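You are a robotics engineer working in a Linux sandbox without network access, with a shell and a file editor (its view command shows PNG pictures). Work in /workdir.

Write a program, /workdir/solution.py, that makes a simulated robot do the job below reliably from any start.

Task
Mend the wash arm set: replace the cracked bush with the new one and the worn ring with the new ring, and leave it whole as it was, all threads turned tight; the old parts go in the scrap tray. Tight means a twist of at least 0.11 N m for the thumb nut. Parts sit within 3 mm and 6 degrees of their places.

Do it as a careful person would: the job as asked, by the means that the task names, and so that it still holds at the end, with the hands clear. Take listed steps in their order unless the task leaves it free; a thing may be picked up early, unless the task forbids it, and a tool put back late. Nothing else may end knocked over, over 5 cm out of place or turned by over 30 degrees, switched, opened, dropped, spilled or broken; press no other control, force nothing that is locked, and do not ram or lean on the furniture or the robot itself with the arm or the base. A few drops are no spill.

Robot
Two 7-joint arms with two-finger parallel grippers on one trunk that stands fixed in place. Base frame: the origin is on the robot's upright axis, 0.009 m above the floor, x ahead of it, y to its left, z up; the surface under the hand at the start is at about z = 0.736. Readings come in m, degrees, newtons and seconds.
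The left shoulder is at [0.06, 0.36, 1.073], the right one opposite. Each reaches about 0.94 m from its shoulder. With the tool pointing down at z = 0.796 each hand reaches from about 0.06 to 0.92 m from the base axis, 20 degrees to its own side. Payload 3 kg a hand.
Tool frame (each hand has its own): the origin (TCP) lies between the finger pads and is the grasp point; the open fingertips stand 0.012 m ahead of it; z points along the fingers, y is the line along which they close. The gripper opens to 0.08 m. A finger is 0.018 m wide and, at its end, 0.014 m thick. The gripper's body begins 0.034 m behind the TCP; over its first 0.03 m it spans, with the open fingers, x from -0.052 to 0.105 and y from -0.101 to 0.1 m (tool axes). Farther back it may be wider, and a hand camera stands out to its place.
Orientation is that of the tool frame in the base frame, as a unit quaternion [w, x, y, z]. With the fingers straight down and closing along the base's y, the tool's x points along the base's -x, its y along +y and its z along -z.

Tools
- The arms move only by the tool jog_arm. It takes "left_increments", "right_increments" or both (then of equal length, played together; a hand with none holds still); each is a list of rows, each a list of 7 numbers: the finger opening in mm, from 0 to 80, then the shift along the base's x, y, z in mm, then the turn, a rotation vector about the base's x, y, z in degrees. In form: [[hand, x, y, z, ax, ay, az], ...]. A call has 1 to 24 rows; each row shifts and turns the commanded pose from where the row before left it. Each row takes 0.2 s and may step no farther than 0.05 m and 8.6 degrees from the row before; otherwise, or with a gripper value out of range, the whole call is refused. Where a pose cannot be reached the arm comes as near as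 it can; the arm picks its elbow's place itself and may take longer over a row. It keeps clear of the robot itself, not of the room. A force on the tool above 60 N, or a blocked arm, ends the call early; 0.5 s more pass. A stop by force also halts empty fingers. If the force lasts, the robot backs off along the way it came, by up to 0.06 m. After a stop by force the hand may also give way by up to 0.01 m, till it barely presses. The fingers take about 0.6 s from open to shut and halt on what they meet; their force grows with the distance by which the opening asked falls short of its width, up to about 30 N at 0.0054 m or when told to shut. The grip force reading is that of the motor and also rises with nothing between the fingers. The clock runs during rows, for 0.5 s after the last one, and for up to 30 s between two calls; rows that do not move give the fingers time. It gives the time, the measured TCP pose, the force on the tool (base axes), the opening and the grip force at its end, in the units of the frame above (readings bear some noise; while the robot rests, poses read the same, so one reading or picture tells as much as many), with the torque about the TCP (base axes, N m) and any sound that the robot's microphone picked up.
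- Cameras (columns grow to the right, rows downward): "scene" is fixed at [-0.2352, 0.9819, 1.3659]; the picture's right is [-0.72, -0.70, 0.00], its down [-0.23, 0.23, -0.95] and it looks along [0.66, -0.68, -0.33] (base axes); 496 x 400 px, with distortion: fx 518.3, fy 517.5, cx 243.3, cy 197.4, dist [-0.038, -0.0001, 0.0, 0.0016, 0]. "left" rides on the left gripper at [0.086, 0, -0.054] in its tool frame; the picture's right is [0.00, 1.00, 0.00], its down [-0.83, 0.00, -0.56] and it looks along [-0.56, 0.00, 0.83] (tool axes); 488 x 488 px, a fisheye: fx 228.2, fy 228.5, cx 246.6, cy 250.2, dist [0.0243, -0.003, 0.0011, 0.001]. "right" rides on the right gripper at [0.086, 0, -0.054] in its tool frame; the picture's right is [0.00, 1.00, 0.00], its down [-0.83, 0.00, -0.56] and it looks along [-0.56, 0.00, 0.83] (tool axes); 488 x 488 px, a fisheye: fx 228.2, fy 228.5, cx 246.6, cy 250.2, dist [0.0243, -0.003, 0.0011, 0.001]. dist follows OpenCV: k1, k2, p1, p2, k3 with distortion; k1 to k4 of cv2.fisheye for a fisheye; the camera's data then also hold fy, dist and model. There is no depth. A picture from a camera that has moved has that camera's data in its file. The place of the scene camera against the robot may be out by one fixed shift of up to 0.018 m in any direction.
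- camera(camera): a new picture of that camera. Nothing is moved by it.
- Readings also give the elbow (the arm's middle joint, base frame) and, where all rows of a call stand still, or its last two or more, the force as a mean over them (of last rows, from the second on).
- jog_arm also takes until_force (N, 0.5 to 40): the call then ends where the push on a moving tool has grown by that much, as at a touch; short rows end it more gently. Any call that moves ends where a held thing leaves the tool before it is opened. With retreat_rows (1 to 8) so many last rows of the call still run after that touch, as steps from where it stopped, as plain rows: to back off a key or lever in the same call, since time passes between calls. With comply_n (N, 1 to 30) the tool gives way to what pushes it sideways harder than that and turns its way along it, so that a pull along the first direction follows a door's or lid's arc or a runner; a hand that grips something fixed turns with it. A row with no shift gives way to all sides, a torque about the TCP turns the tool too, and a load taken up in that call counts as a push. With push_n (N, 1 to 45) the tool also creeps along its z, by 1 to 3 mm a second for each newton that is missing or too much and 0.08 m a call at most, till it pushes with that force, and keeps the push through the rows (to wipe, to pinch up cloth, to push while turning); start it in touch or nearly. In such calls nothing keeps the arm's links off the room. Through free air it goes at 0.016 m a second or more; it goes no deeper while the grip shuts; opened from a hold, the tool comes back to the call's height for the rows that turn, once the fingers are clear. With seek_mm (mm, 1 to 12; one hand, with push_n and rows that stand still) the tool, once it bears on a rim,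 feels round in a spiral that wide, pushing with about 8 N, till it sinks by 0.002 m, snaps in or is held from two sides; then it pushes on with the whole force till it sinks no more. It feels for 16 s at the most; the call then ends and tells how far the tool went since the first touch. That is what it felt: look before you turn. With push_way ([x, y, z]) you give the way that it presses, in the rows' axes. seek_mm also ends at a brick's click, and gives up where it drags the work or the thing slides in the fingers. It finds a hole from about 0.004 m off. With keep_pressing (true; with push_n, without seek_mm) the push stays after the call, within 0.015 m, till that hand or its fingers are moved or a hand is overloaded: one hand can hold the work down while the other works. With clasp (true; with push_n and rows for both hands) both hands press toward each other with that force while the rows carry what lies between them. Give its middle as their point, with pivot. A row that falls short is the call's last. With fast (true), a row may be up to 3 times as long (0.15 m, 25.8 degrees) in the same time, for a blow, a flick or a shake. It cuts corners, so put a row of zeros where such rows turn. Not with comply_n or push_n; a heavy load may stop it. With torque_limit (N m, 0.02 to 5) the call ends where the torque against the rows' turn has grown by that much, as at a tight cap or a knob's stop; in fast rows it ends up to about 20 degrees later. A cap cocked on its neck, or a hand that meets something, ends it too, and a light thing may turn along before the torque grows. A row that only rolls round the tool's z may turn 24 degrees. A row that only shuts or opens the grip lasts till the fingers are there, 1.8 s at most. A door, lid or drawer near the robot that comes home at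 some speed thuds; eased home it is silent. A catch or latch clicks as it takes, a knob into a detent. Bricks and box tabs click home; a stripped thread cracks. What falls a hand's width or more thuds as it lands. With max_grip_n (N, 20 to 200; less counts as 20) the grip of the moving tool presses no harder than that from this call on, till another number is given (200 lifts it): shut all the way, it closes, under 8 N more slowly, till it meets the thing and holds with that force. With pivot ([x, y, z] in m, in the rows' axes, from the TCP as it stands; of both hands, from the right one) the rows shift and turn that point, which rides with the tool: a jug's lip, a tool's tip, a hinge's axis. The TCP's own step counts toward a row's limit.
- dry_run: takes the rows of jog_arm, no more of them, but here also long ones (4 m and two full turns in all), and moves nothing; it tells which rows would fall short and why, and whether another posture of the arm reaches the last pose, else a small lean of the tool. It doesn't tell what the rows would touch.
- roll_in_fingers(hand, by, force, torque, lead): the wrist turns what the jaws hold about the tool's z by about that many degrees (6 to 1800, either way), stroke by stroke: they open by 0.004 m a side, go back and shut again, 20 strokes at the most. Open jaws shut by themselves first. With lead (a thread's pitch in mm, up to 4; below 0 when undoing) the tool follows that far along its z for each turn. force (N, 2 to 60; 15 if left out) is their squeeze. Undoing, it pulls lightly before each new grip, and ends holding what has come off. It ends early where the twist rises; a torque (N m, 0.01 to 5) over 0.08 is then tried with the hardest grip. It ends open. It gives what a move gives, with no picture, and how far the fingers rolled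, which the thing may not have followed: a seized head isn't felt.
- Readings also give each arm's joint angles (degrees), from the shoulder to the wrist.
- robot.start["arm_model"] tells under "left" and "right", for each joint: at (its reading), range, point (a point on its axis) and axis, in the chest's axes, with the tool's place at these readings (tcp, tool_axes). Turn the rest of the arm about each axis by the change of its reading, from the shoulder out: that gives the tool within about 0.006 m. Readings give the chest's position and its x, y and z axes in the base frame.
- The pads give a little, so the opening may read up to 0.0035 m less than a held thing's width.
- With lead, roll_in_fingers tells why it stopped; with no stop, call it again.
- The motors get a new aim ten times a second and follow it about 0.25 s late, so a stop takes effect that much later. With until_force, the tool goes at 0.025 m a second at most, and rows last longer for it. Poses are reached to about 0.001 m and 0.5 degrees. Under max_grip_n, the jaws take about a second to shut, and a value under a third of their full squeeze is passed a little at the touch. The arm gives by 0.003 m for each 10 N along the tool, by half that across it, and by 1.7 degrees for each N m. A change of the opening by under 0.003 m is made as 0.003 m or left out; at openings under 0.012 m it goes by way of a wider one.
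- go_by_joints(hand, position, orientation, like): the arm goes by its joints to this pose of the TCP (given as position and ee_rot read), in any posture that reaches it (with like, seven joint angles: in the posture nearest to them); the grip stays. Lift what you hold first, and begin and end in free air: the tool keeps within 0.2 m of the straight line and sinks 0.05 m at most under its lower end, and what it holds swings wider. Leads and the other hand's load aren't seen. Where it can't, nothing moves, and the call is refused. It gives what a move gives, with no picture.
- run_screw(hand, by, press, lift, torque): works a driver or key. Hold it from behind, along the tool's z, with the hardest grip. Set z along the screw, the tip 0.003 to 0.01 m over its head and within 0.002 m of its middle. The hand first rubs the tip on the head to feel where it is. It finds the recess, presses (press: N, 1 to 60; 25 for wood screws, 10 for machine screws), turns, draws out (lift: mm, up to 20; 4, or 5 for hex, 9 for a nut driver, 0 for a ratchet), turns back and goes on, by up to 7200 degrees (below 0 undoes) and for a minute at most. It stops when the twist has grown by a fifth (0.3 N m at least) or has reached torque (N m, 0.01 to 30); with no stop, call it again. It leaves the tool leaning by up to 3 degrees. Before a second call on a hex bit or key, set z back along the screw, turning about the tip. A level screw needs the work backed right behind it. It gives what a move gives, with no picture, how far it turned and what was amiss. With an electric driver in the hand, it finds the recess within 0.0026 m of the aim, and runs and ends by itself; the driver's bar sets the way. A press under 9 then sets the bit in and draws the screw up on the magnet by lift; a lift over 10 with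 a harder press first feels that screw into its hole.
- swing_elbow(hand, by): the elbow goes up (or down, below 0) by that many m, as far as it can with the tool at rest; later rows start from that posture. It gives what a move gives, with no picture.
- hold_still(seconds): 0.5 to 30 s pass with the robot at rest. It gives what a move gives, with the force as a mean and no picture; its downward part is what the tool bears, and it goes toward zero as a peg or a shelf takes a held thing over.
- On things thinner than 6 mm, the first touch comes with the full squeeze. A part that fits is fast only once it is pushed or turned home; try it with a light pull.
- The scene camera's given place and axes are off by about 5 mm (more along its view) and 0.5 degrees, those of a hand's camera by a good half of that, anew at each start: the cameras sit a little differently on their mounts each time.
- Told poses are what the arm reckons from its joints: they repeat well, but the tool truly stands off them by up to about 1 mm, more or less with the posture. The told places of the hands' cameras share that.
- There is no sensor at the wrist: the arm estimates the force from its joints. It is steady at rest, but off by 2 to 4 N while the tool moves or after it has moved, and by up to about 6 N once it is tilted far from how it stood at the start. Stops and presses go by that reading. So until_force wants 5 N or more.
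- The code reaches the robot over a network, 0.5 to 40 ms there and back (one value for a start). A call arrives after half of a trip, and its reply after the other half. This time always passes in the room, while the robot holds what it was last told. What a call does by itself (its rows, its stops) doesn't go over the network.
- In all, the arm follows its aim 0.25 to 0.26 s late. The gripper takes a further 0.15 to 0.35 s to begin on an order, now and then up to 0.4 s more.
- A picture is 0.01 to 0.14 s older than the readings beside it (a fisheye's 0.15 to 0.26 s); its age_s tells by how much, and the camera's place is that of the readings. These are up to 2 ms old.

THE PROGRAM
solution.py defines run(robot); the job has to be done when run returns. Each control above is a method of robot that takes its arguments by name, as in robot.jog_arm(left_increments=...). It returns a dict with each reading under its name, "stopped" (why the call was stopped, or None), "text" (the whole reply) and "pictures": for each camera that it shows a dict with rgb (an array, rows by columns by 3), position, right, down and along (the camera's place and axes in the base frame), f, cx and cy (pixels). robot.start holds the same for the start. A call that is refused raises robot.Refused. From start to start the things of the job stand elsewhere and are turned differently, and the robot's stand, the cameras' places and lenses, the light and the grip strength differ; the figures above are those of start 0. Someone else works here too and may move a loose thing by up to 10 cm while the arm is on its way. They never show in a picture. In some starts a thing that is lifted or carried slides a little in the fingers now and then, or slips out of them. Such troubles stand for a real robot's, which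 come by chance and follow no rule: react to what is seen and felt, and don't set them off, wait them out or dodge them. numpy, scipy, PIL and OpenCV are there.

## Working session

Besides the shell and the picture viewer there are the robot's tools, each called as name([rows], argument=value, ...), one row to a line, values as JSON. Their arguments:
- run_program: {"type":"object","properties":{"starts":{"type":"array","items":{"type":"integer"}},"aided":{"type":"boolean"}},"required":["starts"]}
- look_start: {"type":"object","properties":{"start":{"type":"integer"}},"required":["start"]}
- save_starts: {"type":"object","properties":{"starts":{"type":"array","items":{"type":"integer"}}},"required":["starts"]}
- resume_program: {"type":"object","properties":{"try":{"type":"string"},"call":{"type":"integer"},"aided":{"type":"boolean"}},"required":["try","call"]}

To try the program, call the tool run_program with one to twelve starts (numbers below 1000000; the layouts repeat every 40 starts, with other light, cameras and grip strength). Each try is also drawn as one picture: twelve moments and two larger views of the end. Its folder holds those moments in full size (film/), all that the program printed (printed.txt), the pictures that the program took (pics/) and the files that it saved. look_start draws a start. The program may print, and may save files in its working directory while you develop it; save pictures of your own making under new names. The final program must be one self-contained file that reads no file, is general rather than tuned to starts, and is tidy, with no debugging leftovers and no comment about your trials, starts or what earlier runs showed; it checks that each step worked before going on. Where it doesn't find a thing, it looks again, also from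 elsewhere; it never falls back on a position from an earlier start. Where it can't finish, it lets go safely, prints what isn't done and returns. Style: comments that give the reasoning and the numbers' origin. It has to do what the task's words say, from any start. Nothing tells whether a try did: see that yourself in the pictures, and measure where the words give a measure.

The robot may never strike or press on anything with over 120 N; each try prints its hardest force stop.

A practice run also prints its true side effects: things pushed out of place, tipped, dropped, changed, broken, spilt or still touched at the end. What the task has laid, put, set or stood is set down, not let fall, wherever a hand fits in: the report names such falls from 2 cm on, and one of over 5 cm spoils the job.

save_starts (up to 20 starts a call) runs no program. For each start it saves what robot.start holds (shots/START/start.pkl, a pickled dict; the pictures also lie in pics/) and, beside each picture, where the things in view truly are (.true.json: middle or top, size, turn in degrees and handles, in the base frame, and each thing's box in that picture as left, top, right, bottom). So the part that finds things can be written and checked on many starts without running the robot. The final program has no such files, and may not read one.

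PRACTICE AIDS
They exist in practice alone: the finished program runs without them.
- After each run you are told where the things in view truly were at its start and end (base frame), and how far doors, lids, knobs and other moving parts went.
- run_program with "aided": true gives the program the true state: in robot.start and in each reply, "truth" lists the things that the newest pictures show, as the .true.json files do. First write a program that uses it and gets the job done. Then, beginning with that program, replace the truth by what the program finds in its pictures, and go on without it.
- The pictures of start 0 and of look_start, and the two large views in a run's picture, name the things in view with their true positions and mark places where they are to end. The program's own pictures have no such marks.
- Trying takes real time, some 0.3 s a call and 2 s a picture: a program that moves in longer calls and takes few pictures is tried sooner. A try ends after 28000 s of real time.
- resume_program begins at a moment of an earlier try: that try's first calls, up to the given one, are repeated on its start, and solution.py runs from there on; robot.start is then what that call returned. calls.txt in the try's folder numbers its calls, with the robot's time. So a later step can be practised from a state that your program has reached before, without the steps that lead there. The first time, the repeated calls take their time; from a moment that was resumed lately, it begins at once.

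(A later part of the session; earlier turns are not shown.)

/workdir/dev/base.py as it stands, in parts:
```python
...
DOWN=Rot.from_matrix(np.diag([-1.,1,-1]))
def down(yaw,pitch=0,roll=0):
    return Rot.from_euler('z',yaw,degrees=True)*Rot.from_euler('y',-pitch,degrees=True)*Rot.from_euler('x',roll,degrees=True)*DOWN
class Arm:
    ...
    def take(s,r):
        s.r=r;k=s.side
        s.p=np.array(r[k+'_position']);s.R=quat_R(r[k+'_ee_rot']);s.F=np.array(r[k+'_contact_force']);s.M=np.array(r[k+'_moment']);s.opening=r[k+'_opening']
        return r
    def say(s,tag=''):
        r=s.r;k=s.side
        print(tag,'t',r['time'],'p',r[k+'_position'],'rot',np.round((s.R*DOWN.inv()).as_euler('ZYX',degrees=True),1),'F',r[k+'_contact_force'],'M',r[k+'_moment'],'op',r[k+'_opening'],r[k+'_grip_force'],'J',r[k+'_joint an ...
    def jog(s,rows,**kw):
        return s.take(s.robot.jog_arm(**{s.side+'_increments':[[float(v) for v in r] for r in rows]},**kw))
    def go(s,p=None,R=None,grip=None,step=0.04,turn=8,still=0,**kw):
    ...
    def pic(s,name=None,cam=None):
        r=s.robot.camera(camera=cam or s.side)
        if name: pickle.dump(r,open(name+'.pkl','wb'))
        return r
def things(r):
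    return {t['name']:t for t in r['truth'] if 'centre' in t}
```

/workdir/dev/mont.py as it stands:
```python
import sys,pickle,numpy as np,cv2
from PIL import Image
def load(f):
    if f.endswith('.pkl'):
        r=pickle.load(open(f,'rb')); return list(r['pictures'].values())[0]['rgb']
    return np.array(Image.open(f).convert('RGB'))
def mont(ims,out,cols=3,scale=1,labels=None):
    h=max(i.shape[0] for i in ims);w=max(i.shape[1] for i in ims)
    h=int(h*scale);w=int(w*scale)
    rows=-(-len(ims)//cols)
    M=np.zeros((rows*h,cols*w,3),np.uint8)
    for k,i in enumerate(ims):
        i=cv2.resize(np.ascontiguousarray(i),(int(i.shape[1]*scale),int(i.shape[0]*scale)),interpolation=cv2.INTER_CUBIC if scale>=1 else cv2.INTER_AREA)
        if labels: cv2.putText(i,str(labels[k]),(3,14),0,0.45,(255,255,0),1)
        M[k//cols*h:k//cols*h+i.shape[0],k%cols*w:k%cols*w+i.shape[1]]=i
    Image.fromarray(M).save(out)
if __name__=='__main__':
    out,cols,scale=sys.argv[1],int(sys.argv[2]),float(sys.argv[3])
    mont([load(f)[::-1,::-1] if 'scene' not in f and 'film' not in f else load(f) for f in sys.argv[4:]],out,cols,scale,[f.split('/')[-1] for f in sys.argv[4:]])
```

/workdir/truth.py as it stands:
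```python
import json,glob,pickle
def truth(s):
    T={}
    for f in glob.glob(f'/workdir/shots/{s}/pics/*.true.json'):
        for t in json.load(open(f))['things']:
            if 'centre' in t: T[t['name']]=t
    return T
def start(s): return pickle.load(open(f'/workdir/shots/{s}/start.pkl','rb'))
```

View /workdir/pics/a.png

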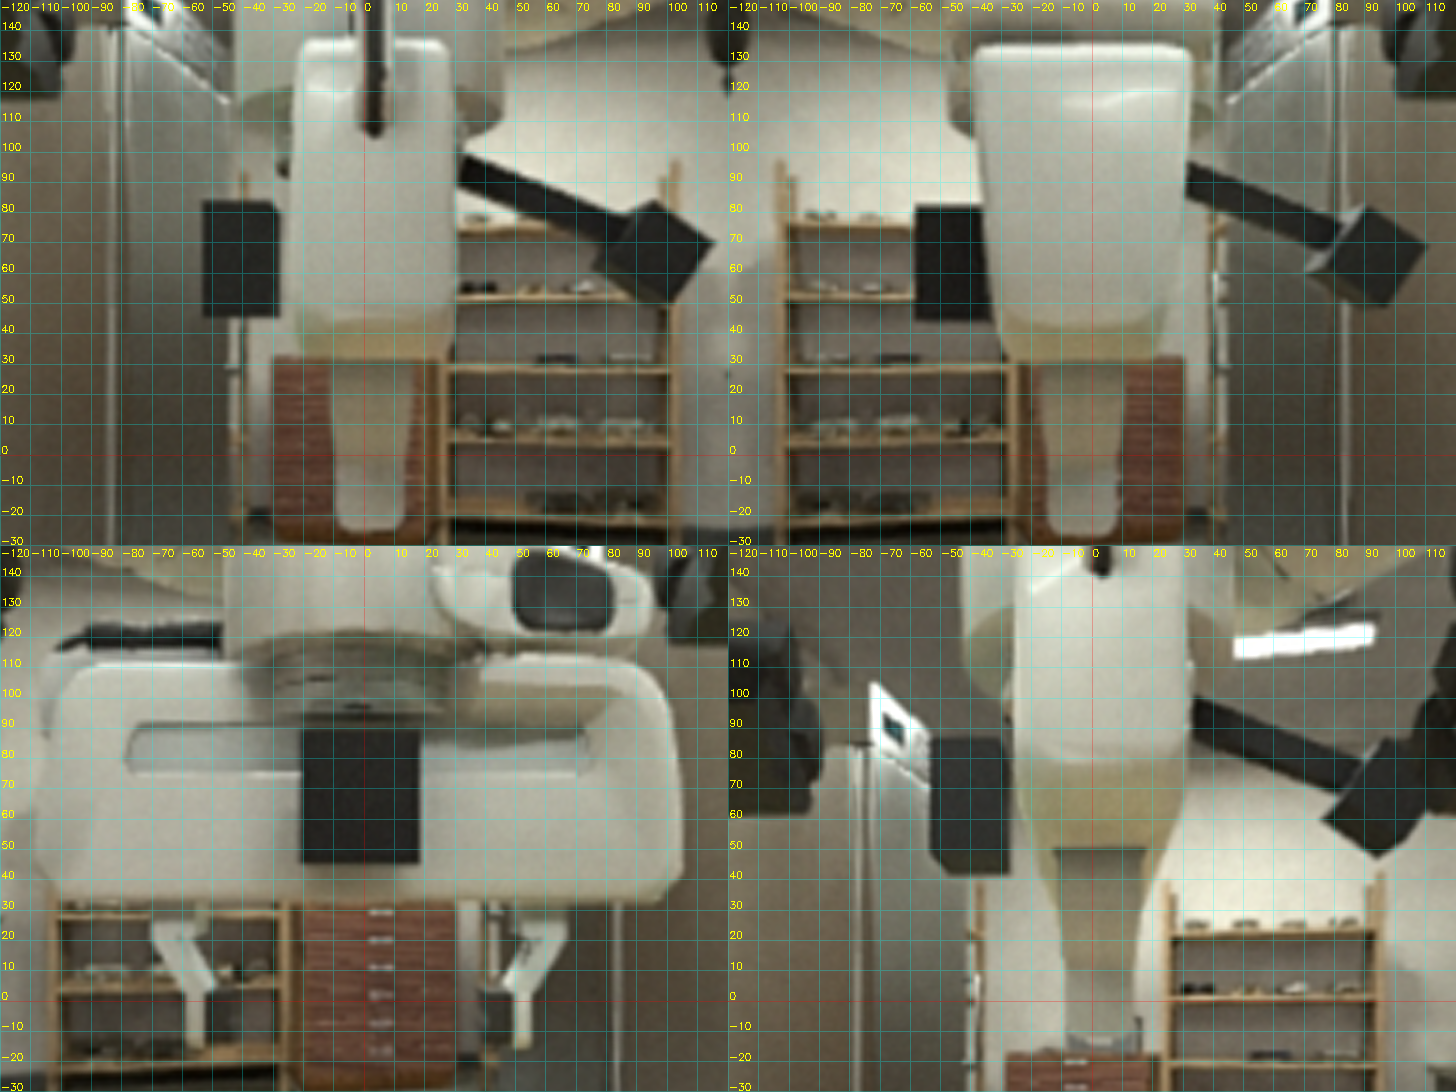

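View /workdir/pics/b.png

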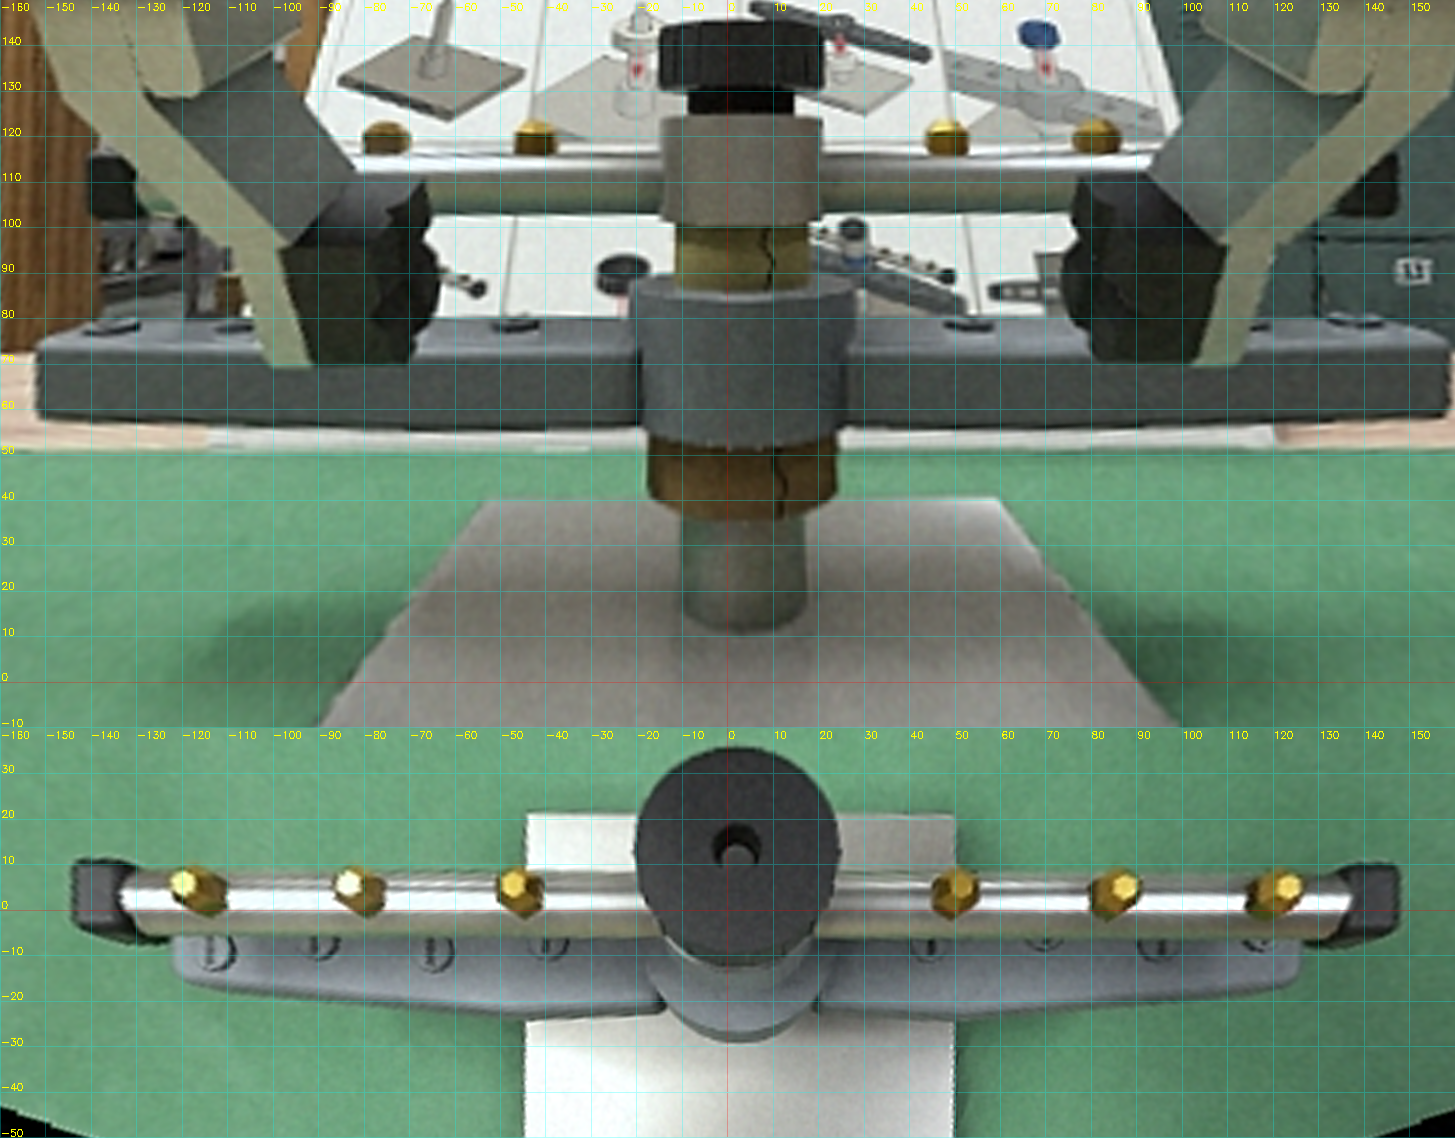

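```bash
cd /workdir; python3 -c "
from truth import *
import numpy as np
SL=np.array([.06,.36]);SR=np.array([.06,-.36])
for s in range(40):
    T=truth(s); c=np.array(T['thumb nut']['centre']); a=np.radians(T['grey wash arm']['yaw']+90);f=np.array([np.cos(a),np.sin(a)]);l=np.array([-f[1],f[0]])
    z0=T['cracked bush']['foot_top_z'][0]-0.04
    o=f'{s:2d} {c[:2]} yaw {np.degrees(a):3.0f} {T[\"steel rinse arm\"][\"yaw\"]+90:3.0f} {T[\"thumb nut\"][\"yaw\"]+90:3.0f} z0 {z0:.3f} nut {c[2]-z0:.3f} '
    for n in ['thumb nut','scrap tray','new bush','new ring']:
        if n not in T: continue
        p=np.array(T[n]['centre'][:2]); o+=f'| {n[-4:]} {np.linalg.norm(p-SL):.2f} {np.linalg.norm(p-SR):.2f} '
        if n!='thumb nut': o+=f'({(p-c[:2])@f:.2f},{(p-c[:2])@l:.2f})'
    print(o)
for s in range(40):
    T=truth(s)
    if 'red crew t-shirt' in T: print(s,T['red crew t-shirt'])
"
cat > dev/e3.py <<'E'
def show(r,names=('thumb nut','steel rinse arm','service stand')):
    T=things(r)
    print('    ',[(n,T[n]['centre'],T[n]['yaw'],T[n]['tilt']) for n in names if n in T])
def run(robot):
    T=things(robot.start)
    c=np.array(T['thumb nut']['centre']); yaw=T['grey wash arm']['yaw']+90
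    L=Arm(robot,'left')
    f=np.array([np.cos(np.radians(yaw)),np.sin(np.radians(yaw)),0]); l=np.array([-f[1],f[0],0]); z=np.array([0,0,1.])
    o=c-0.130*z
    Rr=Arm(robot,'right')
    Rr.go(o+0.15*z-0.2*l-0.12*f,down(60,30))
    L.go(o+0.19*z,down(yaw-90),grip=56);L.say()
    L.go(o+0.1365*z,down(yaw-90),step=0.015);L.say()
    L.go(o+0.1365*z,down(yaw-90));L.say()
    show(L.pic('n0'))
    for i in range(8):
        r=L.take(robot.roll_in_fingers(hand='left',by=-540,lead=-1.25,force=25));L.say('roll')
        show(L.pic(f'n{i+1}'))
        if 'off' in r['text']: print(r['text']);break
    Rr.pic('r0')
E
cat dev/base.py dev/e3.py > solution.py
```

```text
 0 [0.771 0.03 ] yaw  12  12  12 z0 0.742 nut 0.130 |  nut 0.78 0.81 | tray 0.94 0.68 (-0.10,-0.31)| bush 0.54 0.76 (-0.16,0.21)| ring 0.47 0.60 (-0.30,0.13)
 1 [0.683 0.136] yaw   3   3   3 z0 0.743 nut 0.130 |  nut 0.66 0.80 | tray 0.76 0.57 (-0.10,-0.31)| bush 0.57 0.90 (-0.04,0.20)| ring 0.50 0.85 (-0.11,0.20)
 2 [0.738 0.144] yaw   0   0   0 z0 0.759 nut 0.130 |  nut 0.71 0.84 | tray 0.78 0.61 (-0.10,-0.31)| bush 0.54 0.88 (-0.14,0.19)| ring 0.47 0.82 (-0.21,0.17)
 3 [ 0.721 -0.022] yaw  -6  -6  -6 z0 0.753 nut 0.130 |  nut 0.76 0.74 | tray 0.86 0.52 (-0.11,-0.31)| bush 0.68 0.79 (-0.04,0.13)| ring 0.48 0.67 (-0.24,0.15)
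 4 [0.788 0.195] yaw  14  14  14 z0 0.757 nut 0.130 |  nut 0.75 0.92 | tray 0.86 0.74 (-0.10,-0.31)| bush 0.64 0.92 (-0.06,0.13)| ring 0.51 0.87 (-0.18,0.20)
 5 [ 0.812 -0.161] yaw -12 -12 -12 z0 0.745 nut 0.131 |  nut 0.91 0.78 | tray 0.99 0.59 (-0.11,-0.31)| bush 0.72 0.72 (-0.16,0.13)| ring 0.85 0.86 (-0.02,0.18)
 6 [0.727 0.008] yaw  -8  -8  -8 z0 0.756 nut 0.130 |  nut 0.75 0.76 | tray 0.83 0.53 (-0.10,-0.31)| bush 0.50 0.79 (-0.21,0.23)| ring 0.60 0.82 (-0.11,0.19)
 7 [ 0.701 -0.01 ] yaw   2   2   2 z0 0.749 nut 0.130 |  nut 0.74 0.73 | tray 0.88 0.55 (-0.10,-0.31)| bush 0.50 0.76 (-0.15,0.24)| ring 0.57 0.81 (-0.08,0.24)
 8 [0.838 0.17 ] yaw   5   5   5 z0 0.744 nut 0.130 |  nut 0.80 0.94 | bush 0.70 1.01 (-0.06,0.20)| ring 0.51 0.86 (-0.25,0.18)
 9 [ 0.801 -0.055] yaw -12 -12 -12 z0 0.745 nut 0.130 |  nut 0.85 0.80 | tray 0.90 0.58 (-0.10,-0.31)| bush 0.64 0.86 (-0.17,0.25)| ring 0.71 0.84 (-0.11,0.17)
10 [0.706 0.071] yaw  -4  -4  -4 z0 0.752 nut 0.130 |  nut 0.71 0.78 | tray 0.79 0.54 (-0.10,-0.31)| bush 0.49 0.82 (-0.17,0.22)| ring 0.48 0.73 (-0.20,0.13)
11 [ 0.805 -0.093] yaw -12 -12 -12 z0 0.748 nut 0.130 |  nut 0.87 0.79 | tray 0.93 0.58 (-0.11,-0.31)| bush 0.76 0.89 (-0.06,0.23)| ring 0.64 0.78 (-0.19,0.20)
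12 [0.788 0.039] yaw  10  10  10 z0 0.745 nut 0.130 |  nut 0.80 0.83 | tray 0.94 0.68 (-0.10,-0.31)| bush 0.60 0.72 (-0.17,0.11)| ring 0.51 0.75 (-0.21,0.21)
13 [ 0.705 -0.033] yaw  -7  -7  -7 z0 0.759 nut 0.130 |  nut 0.76 0.72 | tray 0.85 0.50 (-0.10,-0.31)| bush 0.55 0.79 (-0.15,0.24)| ring 0.56 0.69 (-0.16,0.13)
14 [ 0.778 -0.192] yaw -15 -15 -15 z0 0.749 nut 0.130 |  nut 0.91 0.74 | tray 0.98 0.55 (-0.10,-0.31)| bush 0.75 0.79 (-0.09,0.22)| ring 0.79 0.74 (-0.08,0.13)
15 [0.717 0.005] yaw   3   3   3 z0 0.743 nut 0.130 |  nut 0.75 0.75 | tray 0.88 0.57 (-0.11,-0.31)| bush 0.50 0.73 (-0.17,0.20)| ring 0.61 0.78 (-0.07,0.17)
16 [0.768 0.097] yaw  12  12  12 z0 0.745 nut 0.130 |  nut 0.76 0.84 | tray 0.89 0.68 (-0.11,-0.31)| bush 0.53 0.83 (-0.14,0.22)| ring 0.46 0.67 (-0.27,0.12)
17 [0.797 0.052] yaw   6   6   6 z0 0.745 nut 0.131 |  nut 0.80 0.84 | tray 0.92 0.67 (-0.10,-0.31)| bush 0.67 0.88 (-0.06,0.19)| ring 0.53 0.71 (-0.24,0.13)
18 [0.762 0.102] yaw  10  10  10 z0 0.742 nut 0.130 |  nut 0.75 0.84 | tray 0.88 0.67 (-0.10,-0.31)| bush 0.44 0.68 (-0.28,0.14)| ring 0.62 0.91 (-0.05,0.22)
19 [0.702 0.108] yaw   6   6   6 z0 0.748 nut 0.131 |  nut 0.69 0.79 | tray 0.81 0.59 (-0.10,-0.31)| bush 0.46 0.69 (-0.21,0.10)| ring 0.50 0.76 (-0.15,0.13)
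20 [0.755 0.049] yaw  -5  -5  -5 z0 0.755 nut 0.130 |  nut 0.76 0.81 | tray 0.83 0.57 (-0.10,-0.31)| bush 0.69 0.87 (-0.04,0.15)| ring 0.57 0.86 (-0.15,0.22)
21 [0.733 0.045] yaw   9   9   9 z0 0.745 nut 0.130 |  nut 0.74 0.79 | tray 0.89 0.62 (-0.11,-0.31)| bush 0.58 0.85 (-0.06,0.24)| ring 0.61 0.77 (-0.08,0.13)
22 [ 0.715 -0.061] yaw  -6  -6  -6 z0 0.752 nut 0.130 |  nut 0.78 0.72 | tray 0.89 0.52 (-0.10,-0.31)| bush 0.72 0.81 (-0.00,0.16)| ring 0.53 0.69 (-0.20,0.18)
23 [ 0.698 -0.058] yaw  -2  -2  -2 z0 0.757 nut 0.130 |  nut 0.76 0.71 | tray 0.89 0.52 (-0.11,-0.31)| bush 0.48 0.57 (-0.27,0.11)| ring 0.61 0.75 (-0.08,0.19)
24 [0.794 0.106] yaw   1   1   1 z0 0.760 nut 0.130 |  nut 0.78 0.87 | tray 0.85 0.65 (-0.11,-0.31)| bush 0.73 0.96 (-0.00,0.17)| ring 0.53 0.84 (-0.20,0.20)
25 [ 0.772 -0.037] yaw  14  14  14 z0 0.743 nut 0.130 |  nut 0.82 0.78 | tray 1.00 0.69 (-0.10,-0.31)| bush 0.53 0.71 (-0.17,0.24)| ring 0.64 0.72 (-0.11,0.14)
26 [0.712 0.154] yaw  11  11  11 z0 0.755 nut 0.130 |  nut 0.68 0.83 | tray 0.81 0.64 (-0.11,-0.31)| bush 0.52 0.82 (-0.11,0.14)| ring 0.59 0.90 (-0.03,0.17)
27 [0.793 0.066] yaw   1   1   1 z0 0.749 nut 0.130 |  nut 0.79 0.85 | tray 0.88 0.64 (-0.10,-0.31)| bush 0.53 0.80 (-0.21,0.18)| ring 0.56 0.87 (-0.17,0.24)
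28 [0.834 0.148] yaw  11  11  11 z0 0.753 nut 0.130 |  nut 0.80 0.93 | tray 0.90 0.75 (-0.11,-0.31)| bush 0.48 0.79 (-0.27,0.19)| ring 0.63 0.91 (-0.11,0.17)
29 [0.76  0.022] yaw  -6  -6  -6 z0 0.753 nut 0.130 |  nut 0.78 0.80 | tray 0.85 0.57 (-0.10,-0.31)| bush 0.71 0.90 (-0.02,0.19)| ring 0.58 0.77 (-0.17,0.14)
30 [ 0.78 -0.19] yaw -13 -13 -13 z0 0.761 nut 0.130 |  nut 0.91 0.74 | tray 0.99 0.56 (-0.10,-0.31)| bush 0.77 0.81 (-0.07,0.23)| ring 0.85 0.83 (-0.00,0.17)
31 [0.705 0.135] yaw   8   8   8 z0 0.743 nut 0.130 |  nut 0.68 0.81 | tray 0.80 0.61 (-0.11,-0.31)| bush 0.55 0.79 (-0.10,0.10)| ring 0.53 0.91 (-0.08,0.25)
32 [ 0.767 -0.038] yaw -10 -10 -10 z0 0.760 nut 0.130 |  nut 0.81 0.78 | tray 0.88 0.55 (-0.11,-0.31)| bush 0.69 0.88 (-0.07,0.23)| ring 0.58 0.80 (-0.19,0.22)
33 [0.728 0.043] yaw   7   7   7 z0 0.752 nut 0.131 |  nut 0.74 0.78 | tray 0.88 0.61 (-0.10,-0.31)| bush 0.47 0.78 (-0.18,0.25)| ring 0.57 0.78 (-0.10,0.17)
34 [ 0.801 -0.116] yaw -14 -14 -14 z0 0.752 nut 0.130 |  nut 0.88 0.78 | tray 0.94 0.56 (-0.11,-0.31)| bush 0.85 0.88 (0.00,0.16)| ring 0.54 0.64 (-0.32,0.13)
35 [ 0.793 -0.036] yaw  -9  -9  -9 z0 0.756 nut 0.131 |  nut 0.83 0.80 | tray 0.90 0.58 (-0.10,-0.31)| bush 0.69 0.79 (-0.11,0.12)| ring 0.62 0.77 (-0.17,0.15)
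36 [ 0.76  -0.158] yaw -14 -14 -14 z0 0.760 nut 0.130 |  nut 0.87 0.73 | tray 0.95 0.53 (-0.11,-0.31)| bush 0.71 0.72 (-0.12,0.15)| ring 0.62 0.75 (-0.19,0.24)
37 [0.713 0.025] yaw  -7  -7  -7 z0 0.750 nut 0.130 |  nut 0.73 0.76 | tray 0.81 0.52 (-0.10,-0.31)| bush 0.58 0.85 (-0.11,0.24)| ring 0.44 0.67 (-0.26,0.12)
38 [0.811 0.187] yaw   5   5   5 z0 0.757 nut 0.130 |  nut 0.77 0.93 | tray 0.83 0.71 (-0.11,-0.31)| bush 0.42 0.79 (-0.32,0.16)| ring 0.57 0.95 (-0.16,0.22)
39 [0.688 0.038] yaw   5   5   5 z0 0.755 nut 0.130 |  nut 0.71 0.74 | tray 0.85 0.56 (-0.10,-0.31)| bush 0.38 0.65 (-0.27,0.18)| ring 0.51 0.76 (-0.12,0.20)
10 {'name': 'red crew t-shirt', 'centre': [0.728, -0.494, 0.79], 'corners': [[0.643, -0.417, 0.749], [0.655, -0.637, 0.754], [0.807, -0.599, 0.748], [0.796, -0.422, 0.808]], 'top_z': 0.891, 'own_corners': [[0.634, -0.496, 0.749], [0.739, -0.476, 0.748], [0.64, -0.617, 0.758], [0.663, -0.43, 0.747]], 'lies_open': 0.12, 'neck': [0.836, -0.532, 0.751], 'box': [-15, 220, 34, 297]}
29 {'name': 'red crew t-shirt', 'centre': [0.761, -0.544, 0.79], 'corners': [[0.679, -0.464, 0.75], [0.683, -0.684, 0.754], [0.836, -0.652, 0.748], [0.832, -0.474, 0.808]], 'top_z': 0.891, 'own_corners': [[0.667, -0.542, 0.75], [0.773, -0.526, 0.748], [0.669, -0.664, 0.759], [0.699, -0.478, 0.748]], 'lies_open': 0.12, 'neck': [0.868, -0.586, 0.751], 'box': [-20, 217, 17, 308]}
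34 {'name': 'red crew t-shirt', 'centre': [0.72, -0.675, 0.789], 'corners': [[0.65, -0.584, 0.749], [0.621, -0.802, 0.753], [0.777, -0.793, 0.747], [0.8, -0.617, 0.807]], 'top_z': 0.89, 'own_corners': [[0.627, -0.66, 0.749], [0.734, -0.66, 0.747], [0.61, -0.78, 0.758], [0.667, -0.6, 0.747]], 'lies_open': 0.12, 'neck': [0.819, -0.733, 0.75], 'box': [-14, 218, 34, 298]}
35 {'name': 'red crew t-shirt', 'centre': [0.766, -0.6, 0.794], 'corners': [[0.687, -0.517, 0.753], [0.68, -0.737, 0.758], [0.834, -0.712, 0.752], [0.84, -0.535, 0.812]], 'top_z': 0.895, 'own_corners': [[0.672, -0.594, 0.754], [0.778, -0.584, 0.752], [0.667, -0.716, 0.762], [0.706, -0.531, 0.752]], 'lies_open': 0.12, 'neck': [0.87, -0.648, 0.755], 'box': [-4, 230, 51, 311]}
```

run_program(starts=[0], aided=true)

```text
start 0: the program ran to its end; ended at 227 s after 14 calls; force stops 0; side effects: sa nut is still touched; picture: runs/005_start0/film.png
truly, at the start (base frame, m): new bush middle [0.572, 0.203, 0.75], turned 152.0 degrees; grey wash arm middle [0.771, 0.03, 0.812], turned -78.0 degrees; new ring middle [0.453, 0.095, 0.743], turned 96.0 degrees; steel rinse arm middle [0.771, 0.03, 0.851], turned -78.0 degrees; thumb nut middle [0.771, 0.03, 0.872], turned -78.0 degrees; cracked bush middle [0.771, 0.03, 0.79], turned -78.0 degrees; worn ring middle [0.771, 0.03, 0.833], turned -78.0 degrees; scrap tray top [0.734, -0.295, 0.746], turned -78.0 degrees; service stand middle [0.771, 0.03, 0.809], turned -78.0 degrees; green kit board middle [0.742, 0.024, 0.739], turned -78.0 degrees; scrap tray middle [0.734, -0.295, 0.757], turned -78.0 degrees
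truly, at the end (base frame, m): new bush middle [0.572, 0.203, 0.75], turned 152.0 degrees; grey wash arm middle [0.771, 0.03, 0.812], turned -78.0 degrees; new ring middle [0.453, 0.095, 0.743], turned 96.0 degrees; steel rinse arm middle [0.771, 0.03, 0.851], turned -78.0 degrees; thumb nut middle [0.77, 0.03, 0.885], turned -69.0 degrees; cracked bush middle [0.771, 0.03, 0.79], turned -78.0 degrees; worn ring middle [0.771, 0.03, 0.833], turned -78.0 degrees; scrap tray top [0.734, -0.295, 0.746], turned -78.0 degrees; service stand middle [0.771, 0.03, 0.809], turned -78.0 degrees; green kit board middle [0.742, 0.024, 0.739], turned -78.0 degrees; scrap tray middle [0.734, -0.295, 0.757], turned -78.0 degrees; wash arm leaflet middle [1.01, 0.082, 0.869], turned -78.0 degrees; red crew t-shirt middle [0.945, -0.508, 0.78], its own corners (two of the hem, then the upper outer ends) [[0.855, -0.535, 0.739], [0.951, -0.488, 0.738], [0.893, -0.651, 0.748], [0.865, -0.464, 0.737]], the middle of its top edge [1.059, -0.516, 0.741], 12% lying open

     [('thumb nut', [0.771, 0.03, 0.872], -78.0, 0), ('steel rinse arm', [0.771, 0.03, 0.851], -78.0, 0), ('service stand', [0.771, 0.03, 0.809], -78.0, 0)]
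roll t 67.5 p [0.771, 0.03, 0.8799] rot [-79.3  -0.5   0.7] F [-0.6, -0.8, -0.8] M [0.14, 0.13, -0.37] op 0.0544 0.1 J [16.8, 58.0, 14.2, 57.9, -13.3, 64.5, -49.2] stop None {'fingers rolled': -540.0, 'strokes': 6}
     [('thumb nut', [0.771, 0.03, 0.874], 103.0, 0), ('steel rinse arm', [0.771, 0.03, 0.851], -78.0, 0), ('service stand', [0.771, 0.03, 0.809], -78.0, 0)]
roll t 119.7 p [0.7705, 0.0307, 0.8824] rot [-78.6  -0.3   1.4] F [-0.9, -1.3, 1.2] M [0.22, 0.03, 0.03] op 0.0544 0.0 J [17.1, 57.1, 13.7, 59.2, -13.5, 63.6, -48.2] stop None {'fingers rolled': -540.0, 'strokes': 5}
     [('thumb nut', [0.771, 0.03, 0.876], -76.0, 0), ('steel rinse arm', [0.771, 0.03, 0.851], -78.0, 0), ('service stand', [0.771, 0.03, 0.809], -78.0, 0)]
roll t 173.7 p [0.7706, 0.0301, 0.8848] rot [-77.6  -0.4   2.5] F [0.2, -0.4, -0.4] M [0.18, 0.04, -0.01] op 0.0544 0.1 J [17.3, 56.1, 13.2, 60.8, -13.7, 62.2, -46.8] stop None {'fingers rolled': -540.0, 'strokes': 5}
     [('thumb nut', [0.771, 0.03, 0.878], 106.0, 0), ('steel rinse arm', [0.771, 0.03, 0.851], -78.0, 0), ('service stand', [0.771, 0.03, 0.809], -78.0, 0)]
roll t 227.2 p [0.77, 0.0305, 0.8907] rot [-77.   -0.2   2.5] F [-1.5, -0.2, -0.4] M [0.06, -0.02, -0.12] op 0.0352 22.6 J [17.2, 55.6, 13.3, 60.9, -13.9, 62.7, -46.1] stop it has come off its thread and is still held {'fingers rolled': -540.0, 'strokes': 5}
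     [('thumb nut', [0.771, 0.03, 0.885], -69.0, 0), ('steel rinse arm', [0.771, 0.03, 0.851], -78.0, 0), ('service stand', [0.771, 0.03, 0.809], -78.0, 0)]
time: 227.2
left_position: [0.77, 0.0305, 0.8907]
left_ee_rot: [0.015, 0.622, 0.782, 0.016]
left_contact_force: [-1.5, -0.2, -0.4]
left_moment: [0.06, -0.02, -0.12]
left_opening: 0.0352
left_grip_force: 22.6
left_joint angles: [17.2, 55.6, 13.3, 60.9, -13.9, 62.7, -46.1]
left_elbow: [0.3471, 0.2511, 1.185]
right_position: [0.6952, -0.1898, 0.892]
right_ee_rot: [0.227, -0.481, 0.837, 0.128]
right_contact_force: [-1.4, 0.5, 0.5]
right_moment: [0.14, -0.17, 0.12]
right_opening: 0.0799
right_grip_force: 0.0
right_joint angles: [-3.0, 27.8, 18.0, 115.6, 39.9, 21.6, -83.6]
right_elbow: [0.2779, -0.346, 1.3161]
chest position: [0.0001, 0.0001, 1.0728]
chest axes: [[1.0, 0.0, 0.0], [0.0, 1.0, 0.0], [0.0, 0.0, 1.0]]
fingers rolled: -540.0
strokes: 5
stopped: it has come off its thread and is still held
```

```bash
cd /workdir; head -4 runs/005_start0/printed.txt | cut -c1-200; cat runs/005_start0/calls.txt | tail -4
cat > dev/e4.py <<'E'
def show(r,names=('thumb nut','steel rinse arm','service stand')):
    T=things(r)
    print('    ',[(n,T[n]['centre'],T[n]['yaw'],T[n]['tilt']) for n in names if n in T])
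def say(s,tag=''):
    r=s.r;k=s.side
    print(tag,'t',r['time'],'p',np.round(1000*B.T@(s.p-o),1),'rot',np.round((s.R*DOWN.inv()).as_euler('ZYX',degrees=True),1),'F',r[k+'_contact_force'],'op',r[k+'_opening'],r[k+'_grip_force'],'J',np.round(r[k+'_joint angles']).astype(int),r['stopped'] or '',{a:b for a,b in r.items() if not a.startswith(('left_','right_','chest')) and 'joints allow' not in a and a not in('text','pictures','truth','time','stopped','arm_model')} or '')
Arm.say=say
np.set_printoptions(suppress=True)
o=np.array([0.771,0.030,0.742]);yaw=12
f=np.array([np.cos(np.radians(yaw)),np.sin(np.radians(yaw)),0]); l=np.array([-f[1],f[0],0]); z=np.array([0,0,1.]);B=np.stack([f,l,z],1)
def P(a,b,c): return o+B@np.array([a,b,c])/1000
def run(robot):
    L=Arm(robot,'left');Rr=Arm(robot,'right')
    D=down(yaw-90)
    L.go(P(0,0,165),D,step=0.01);L.say(); show(L.pic('a0'));Rr.pic('r0')
    L.go(P(-100,0,165),D);L.say()
    for i in range(3): L.go(P(-100,0,165),D);L.say('again')
    for i in range(4): L.jog([[0,0.3,0,0,0,0,0]]);L.say('+.3x')
    for i in range(3):
        L.jog([[0,-20,0,0,0,0,0]]);L.say('-20');L.jog([[0,20,0,0,0,0,0]]);L.say('+20')
    L.go(P(-60,330,165),down(yaw));L.go(P(-60,330,30),down(yaw));L.say();L.go(P(-60,330,10),down(yaw),until_force=6);L.say('down')
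    L.go(grip=56,still=3);L.go(P(-60,330,80),down(yaw));show(L.pic('a1'))
    L.go(P(-60,330,180),down(yaw));L.go(P(0,0,180),D);L.pic('a2');L.go(P(0,0,113),D);L.say();L.pic('a3')
    L.go(grip=0);L.say('grip');L.pic('a4')
    L.go(P(0,0,160),D,until_force=15);L.say('lift');show(L.pic('a5'));Rr.pic('r1')
    L.go(P(0,0,180),D);L.go(P(80,250,180),D);L.go(P(80,250,30),D);L.go(P(80,250,8),D,until_force=6);L.say('down')
    L.go(grip=56,still=3);L.go(P(80,250,100),D);show(L.pic('a6'))
    L.go(P(80,250,180),D);L.go(P(0,0,180),D);L.pic('a7');L.go(P(0,0,115),D);L.pic('a8');L.go(P(0,0,92),D,until_force=6,step=0.002);L.say('palm')
    L.go(P(0,0,101),D);L.go(grip=0);L.say('grip');Rr.pic('r2')
    L.go(P(0,0,160),D,until_force=25);L.say('lift');show(L.pic('a9'),['worn ring']);Rr.pic('r3')
E
cat dev/base.py dev/e4.py > solution.py
```

```text
 t 4.8 p [0.772, 0.0305, 0.9327] rot [-77.9  -0.1  -0.2] F [-1.0, 0.1, -1.4] M [-0.02, -0.01, -0.19] op 0.0559 0.1 J [16.7, 56.3, 15.5, 53.1, -13.4, 72.1, -48.2] stop None {"left joints allow a turn a
 t 6.2 p [0.7704, 0.0296, 0.8784] rot [-77.9   0.2   0. ] F [0.1, -1.9, -0.2] M [0.33, 0.03, -0.1] op 0.0559 0.1 J [16.8, 59.2, 14.9, 56.0, -14.1, 66.5, -47.7] stop None {"left joints allow a turn abo
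 t 6.9 p [0.7707, 0.0307, 0.8776] rot [-77.9   0.2   0. ] F [-0.1, -1.9, -0.3] M [0.19, -0.05, -0.17] op 0.0559 0.0 J [16.7, 59.3, 14.9, 55.8, -14.1, 66.5, -47.7] stop None {"left joints allow a turn 
     [('thumb nut', [0.771, 0.03, 0.872], -78.0, 0), ('steel rinse arm', [0.771, 0.03, 0.851], -78.0, 0), ('service stand', [0.771, 0.03, 0.809], -78.0, 0)]
11 173.8 s camera
12 227.2 s roll_in_fingers
13 227.2 s camera
14 227.2 s camera
```

resume_program(try="005_start0", call=12, aided=true)

```text
start 0: the program ran to its end; ended at 277 s after 52 calls; force stops 0; side effects: sa old ring is still touched; picture: runs/006_start0/film.png
truly, at the start (base frame, m): new bush middle [0.572, 0.203, 0.75], turned 152.0 degrees; grey wash arm middle [0.771, 0.03, 0.812], turned -78.0 degrees; new ring middle [0.453, 0.095, 0.743], turned 96.0 degrees; steel rinse arm middle [0.771, 0.03, 0.851], turned -78.0 degrees; thumb nut middle [0.771, 0.03, 0.872], turned -78.0 degrees; cracked bush middle [0.771, 0.03, 0.79], turned -78.0 degrees; worn ring middle [0.771, 0.03, 0.833], turned -78.0 degrees; scrap tray top [0.734, -0.295, 0.746], turned -78.0 degrees; service stand middle [0.771, 0.03, 0.809], turned -78.0 degrees; green kit board middle [0.742, 0.024, 0.739], turned -78.0 degrees; scrap tray middle [0.734, -0.295, 0.757], turned -78.0 degrees
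truly, at the end (base frame, m): new bush middle [0.572, 0.203, 0.75], turned 152.0 degrees; grey wash arm middle [0.771, 0.03, 0.812], turned -78.0 degrees; new ring middle [0.453, 0.095, 0.743], turned 96.0 degrees; steel rinse arm middle [0.797, 0.292, 0.753], turned -78.0 degrees; thumb nut middle [0.644, 0.34, 0.751], turned 20.0 degrees; cracked bush middle [0.771, 0.03, 0.79], turned -78.0 degrees; worn ring middle [0.771, 0.029, 0.891], turned -77.0 degrees; scrap tray top [0.734, -0.295, 0.746], turned -78.0 degrees; service stand middle [0.771, 0.03, 0.809], turned -78.0 degrees; green kit board middle [0.742, 0.024, 0.739], turned -78.0 degrees; scrap tray middle [0.734, -0.295, 0.757], turned -78.0 degrees; wash arm leaflet middle [1.01, 0.082, 0.869], turned -78.0 degrees; red crew t-shirt middle [0.945, -0.508, 0.78], its own corners (two of the hem, then the upper outer ends) [[0.855, -0.535, 0.739], [0.951, -0.488, 0.738], [0.893, -0.651, 0.748], [0.865, -0.464, 0.737]], the middle of its top edge [1.059, -0.516, 0.741], 12% lying open
[-59.5 329.1  16.1] rot [12.   0.2 -0.1] F [-1.3, -0.1, 0.5] op 0.0352 29.6 J [  4  37  -2 117   3  26  12] stopped in row 1 (left hand): the force on the tool changed by as much as was asked; the commanded pose now lies on the row's line, as far along as the tool got {'stopped in row 1 (left hand)': "the force on the tool changed by as much as was asked; the commanded pose now lies on the row's line, as far along as the tool got"}
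     [('thumb nut', [0.644, 0.34, 0.751], 20.0, 0), ('steel rinse arm', [0.771, 0.03, 0.851], -78.0, 0), ('service stand', [0.771, 0.03, 0.809], -78.0, 0)]
 t 252.2 p [  0.1   0.3 111.9] rot [-78.2  -0.1  -0.2] F [-0.8, -0.9, -1.0] op 0.0562 0.2 J [ 17  61  14  56 -13  64 -48]  
grip t 253.9 p [  0.1   0.2 112. ] rot [-78.2  -0.1  -0.2] F [-2.0, 0.2, -1.1] op 0.0359 30.4 J [ 17  61  14  56 -13  64 -48]  
lift t 256.4 p [  0.1  -0.3 160.4] rot [-77.8  -0.1  -0.2] F [-0.5, -1.1, -1.1] op 0.0359 30.0 J [ 17  58  14  55 -13  69 -48]  
     [('thumb nut', [0.644, 0.34, 0.751], 20.0, 0), ('steel rinse arm', [0.771, 0.03, 0.9], -77.0, 0), ('service stand', [0.771, 0.03, 0.809], -78.0, 0)]
down t 262.2 p [ 79.9 249.9  13.8] rot [-78.1  -0.1   0.1] F [-1.7, -0.2, -1.5] op 0.0359 30.1 J [ -2  60  11  73 -12  48 -67] stopped in row 1 (left hand): the force on the tool changed by as much as was asked; the commanded pose now lies on the row's line, as far along as the tool got {'stopped in row 1 (left hand)': "the force on the tool changed by as much as was asked; the commanded pose now lies on the row's line, as far along as the tool got"}
     [('thumb nut', [0.644, 0.34, 0.751], 20.0, 0), ('steel rinse arm', [0.797, 0.292, 0.753], -78.0, 0), ('service stand', [0.771, 0.03, 0.809], -78.0, 0)]
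palm t 271.8 p [ 0.1 -0.6 98.9] rot [-77.9  -0.1   0.1] F [-0.7, 0.0, 0.0] op 0.0559 0.0 J [ 18  62  13  56 -13  63 -48] stopped in row 11 (left hand): the force on the tool changed by as much as was asked; the commanded pose now lies on the row's line, as far along as the tool got {'stopped in row 11 (left hand)': "the force on the tool changed by as much as was asked; the commanded pose now lies on the row's line, as far along as the tool got"}
grip t 274.3 p [ -0.3   0.6 101.3] rot [-78.4   0.3  -0.1] F [-1.5, -1.4, -0.3] op 0.0292 29.5 J [ 18  62  13  56 -13  64 -48]  
lift t 277.2 p [  0.2  -0.2 158.9] rot [-77.9   0.2  -0.1] F [0.0, -0.5, 1.4] op 0.0292 30.5 J [ 18  58  14  55 -13  69 -48]  
     [('worn ring', [0.771, 0.029, 0.891], -77.0, 0)]
```

```bash
cd /workdir; head -18 runs/006_start0/printed.txt | cut -c1-140; cd runs/006_start0; python3 ../../dev/mont.py /workdir/pics/a.png 3 1.1 {a0,r0,a4,a5,a7,a8,r2,a9,r3}.pkl
```

```text
 t 228.1 p [ -0.3   0.6 165.9] rot [-77.9  -0.    0.2] F [-0.6, -0.2, -0.2] op 0.0352 29.9 J [ 17  57  14  56 -13  68 -48]  
     [('thumb nut', [0.77, 0.03, 0.902], -70.0, 2), ('steel rinse arm', [0.771, 0.03, 0.851], -78.0, 0), ('service stand', [0.771, 0.03, 0.8
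 t 229.4 p [-100.5   -0.4  164.3] rot [-77.9   0.1  -0.2] F [-0.2, -0.2, -0.2] op 0.0352 30.0 J [ 17  39  16  88 -12  55 -41]  
again t 230.1 p [-99.5   0.2 165.2] rot [-77.9  -0.3   0.1] F [-1.3, 0.1, -0.6] op 0.0352 29.8 J [ 17  39  16  88 -12  54 -41]  
again t 230.8 p [-99.5   0.2 165.1] rot [-77.9   0.1  -0.2] F [-1.6, 0.4, -0.1] op 0.0352 30.1 J [ 17  39  16  88 -12  55 -41]  
again t 231.5 p [-100.9   -0.5  165. ] rot [-78.4   0.4   0.3] F [-0.9, 0.9, -0.2] op 0.0352 29.5 J [ 17  39  16  88 -13  55 -41]  
+.3x t 232.2 p [-100.8   -0.4  164.8] rot [-78.3   0.3   0.2] F [-0.9, 1.0, -0.2] op 0.0352 30.1 J [ 17  39  16  88 -13  55 -41]  
+.3x t 232.9 p [-99.3  -0.9 164.9] rot [-78.3   0.3   0.4] F [-0.6, 0.1, 0.0] op 0.0352 30.1 J [ 17  39  16  88 -13  55 -41]  
+.3x t 233.6 p [-99.7  -0.8 164.9] rot [-78.3   0.3   0.2] F [-1.0, 0.0, -0.4] op 0.0352 29.5 J [ 17  39  16  88 -13  55 -41]  
+.3x t 234.3 p [-99.7  -0.8 164.9] rot [-78.3   0.3   0.2] F [-1.3, -0.1, -0.1] op 0.0352 29.4 J [ 17  39  16  88 -13  55 -41]  
-20 t 235.1 p [-118.9    3.4  164.8] rot [-78.3   0.4   0.3] F [-1.1, -1.3, -0.5] op 0.0352 29.4 J [ 17  36  16  93 -13  53 -40]  
+20 t 235.8 p [-99.8  -0.7 165. ] rot [-78.4   0.1   0.2] F [-0.5, -1.2, -0.8] op 0.0352 29.9 J [ 17  39  16  88 -13  55 -41]  
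-20 t 236.5 p [-118.7    4.2  164.8] rot [-78.3  -0.    0.3] F [-0.4, -0.8, -3.4] op 0.0352 29.5 J [ 17  36  17  93 -12  52 -40]  
+20 t 237.2 p [-99.5  -0.6 164.7] rot [-78.4  -0.    0.2] F [-1.4, -0.6, -1.6] op 0.0352 29.4 J [ 17  39  16  88 -13  55 -42]  
-20 t 237.9 p [-118.7    3.9  164. ] rot [-78.2  -0.    0.3] F [-0.1, -1.4, 0.6] op 0.0352 29.6 J [ 17  36  17  93 -12  52 -40]  
+20 t 238.6 p [-99.6  -0.7 165.4] rot [-78.4  -0.    0.2] F [-0.3, -1.9, 0.2] op 0.0352 29.5 J [ 17  39  16  88 -13  55 -42]  
 t 242.8 p [-59.5 329.6  30.2] rot [11.9 -0.4  0.1] F [-0.5, -0.4, 0.3] op 0.0352 29.8 J [  4  35  -2 118   3  27  12]  
down t 244.3 p [-59.5 329.1  16.1] rot [12.   0.2 -0.1] F [-1.3, -0.1, 0.5] op 0.0352 29.6 J [  4  37  -2 117   3  26  12] stopped in row 1 
```

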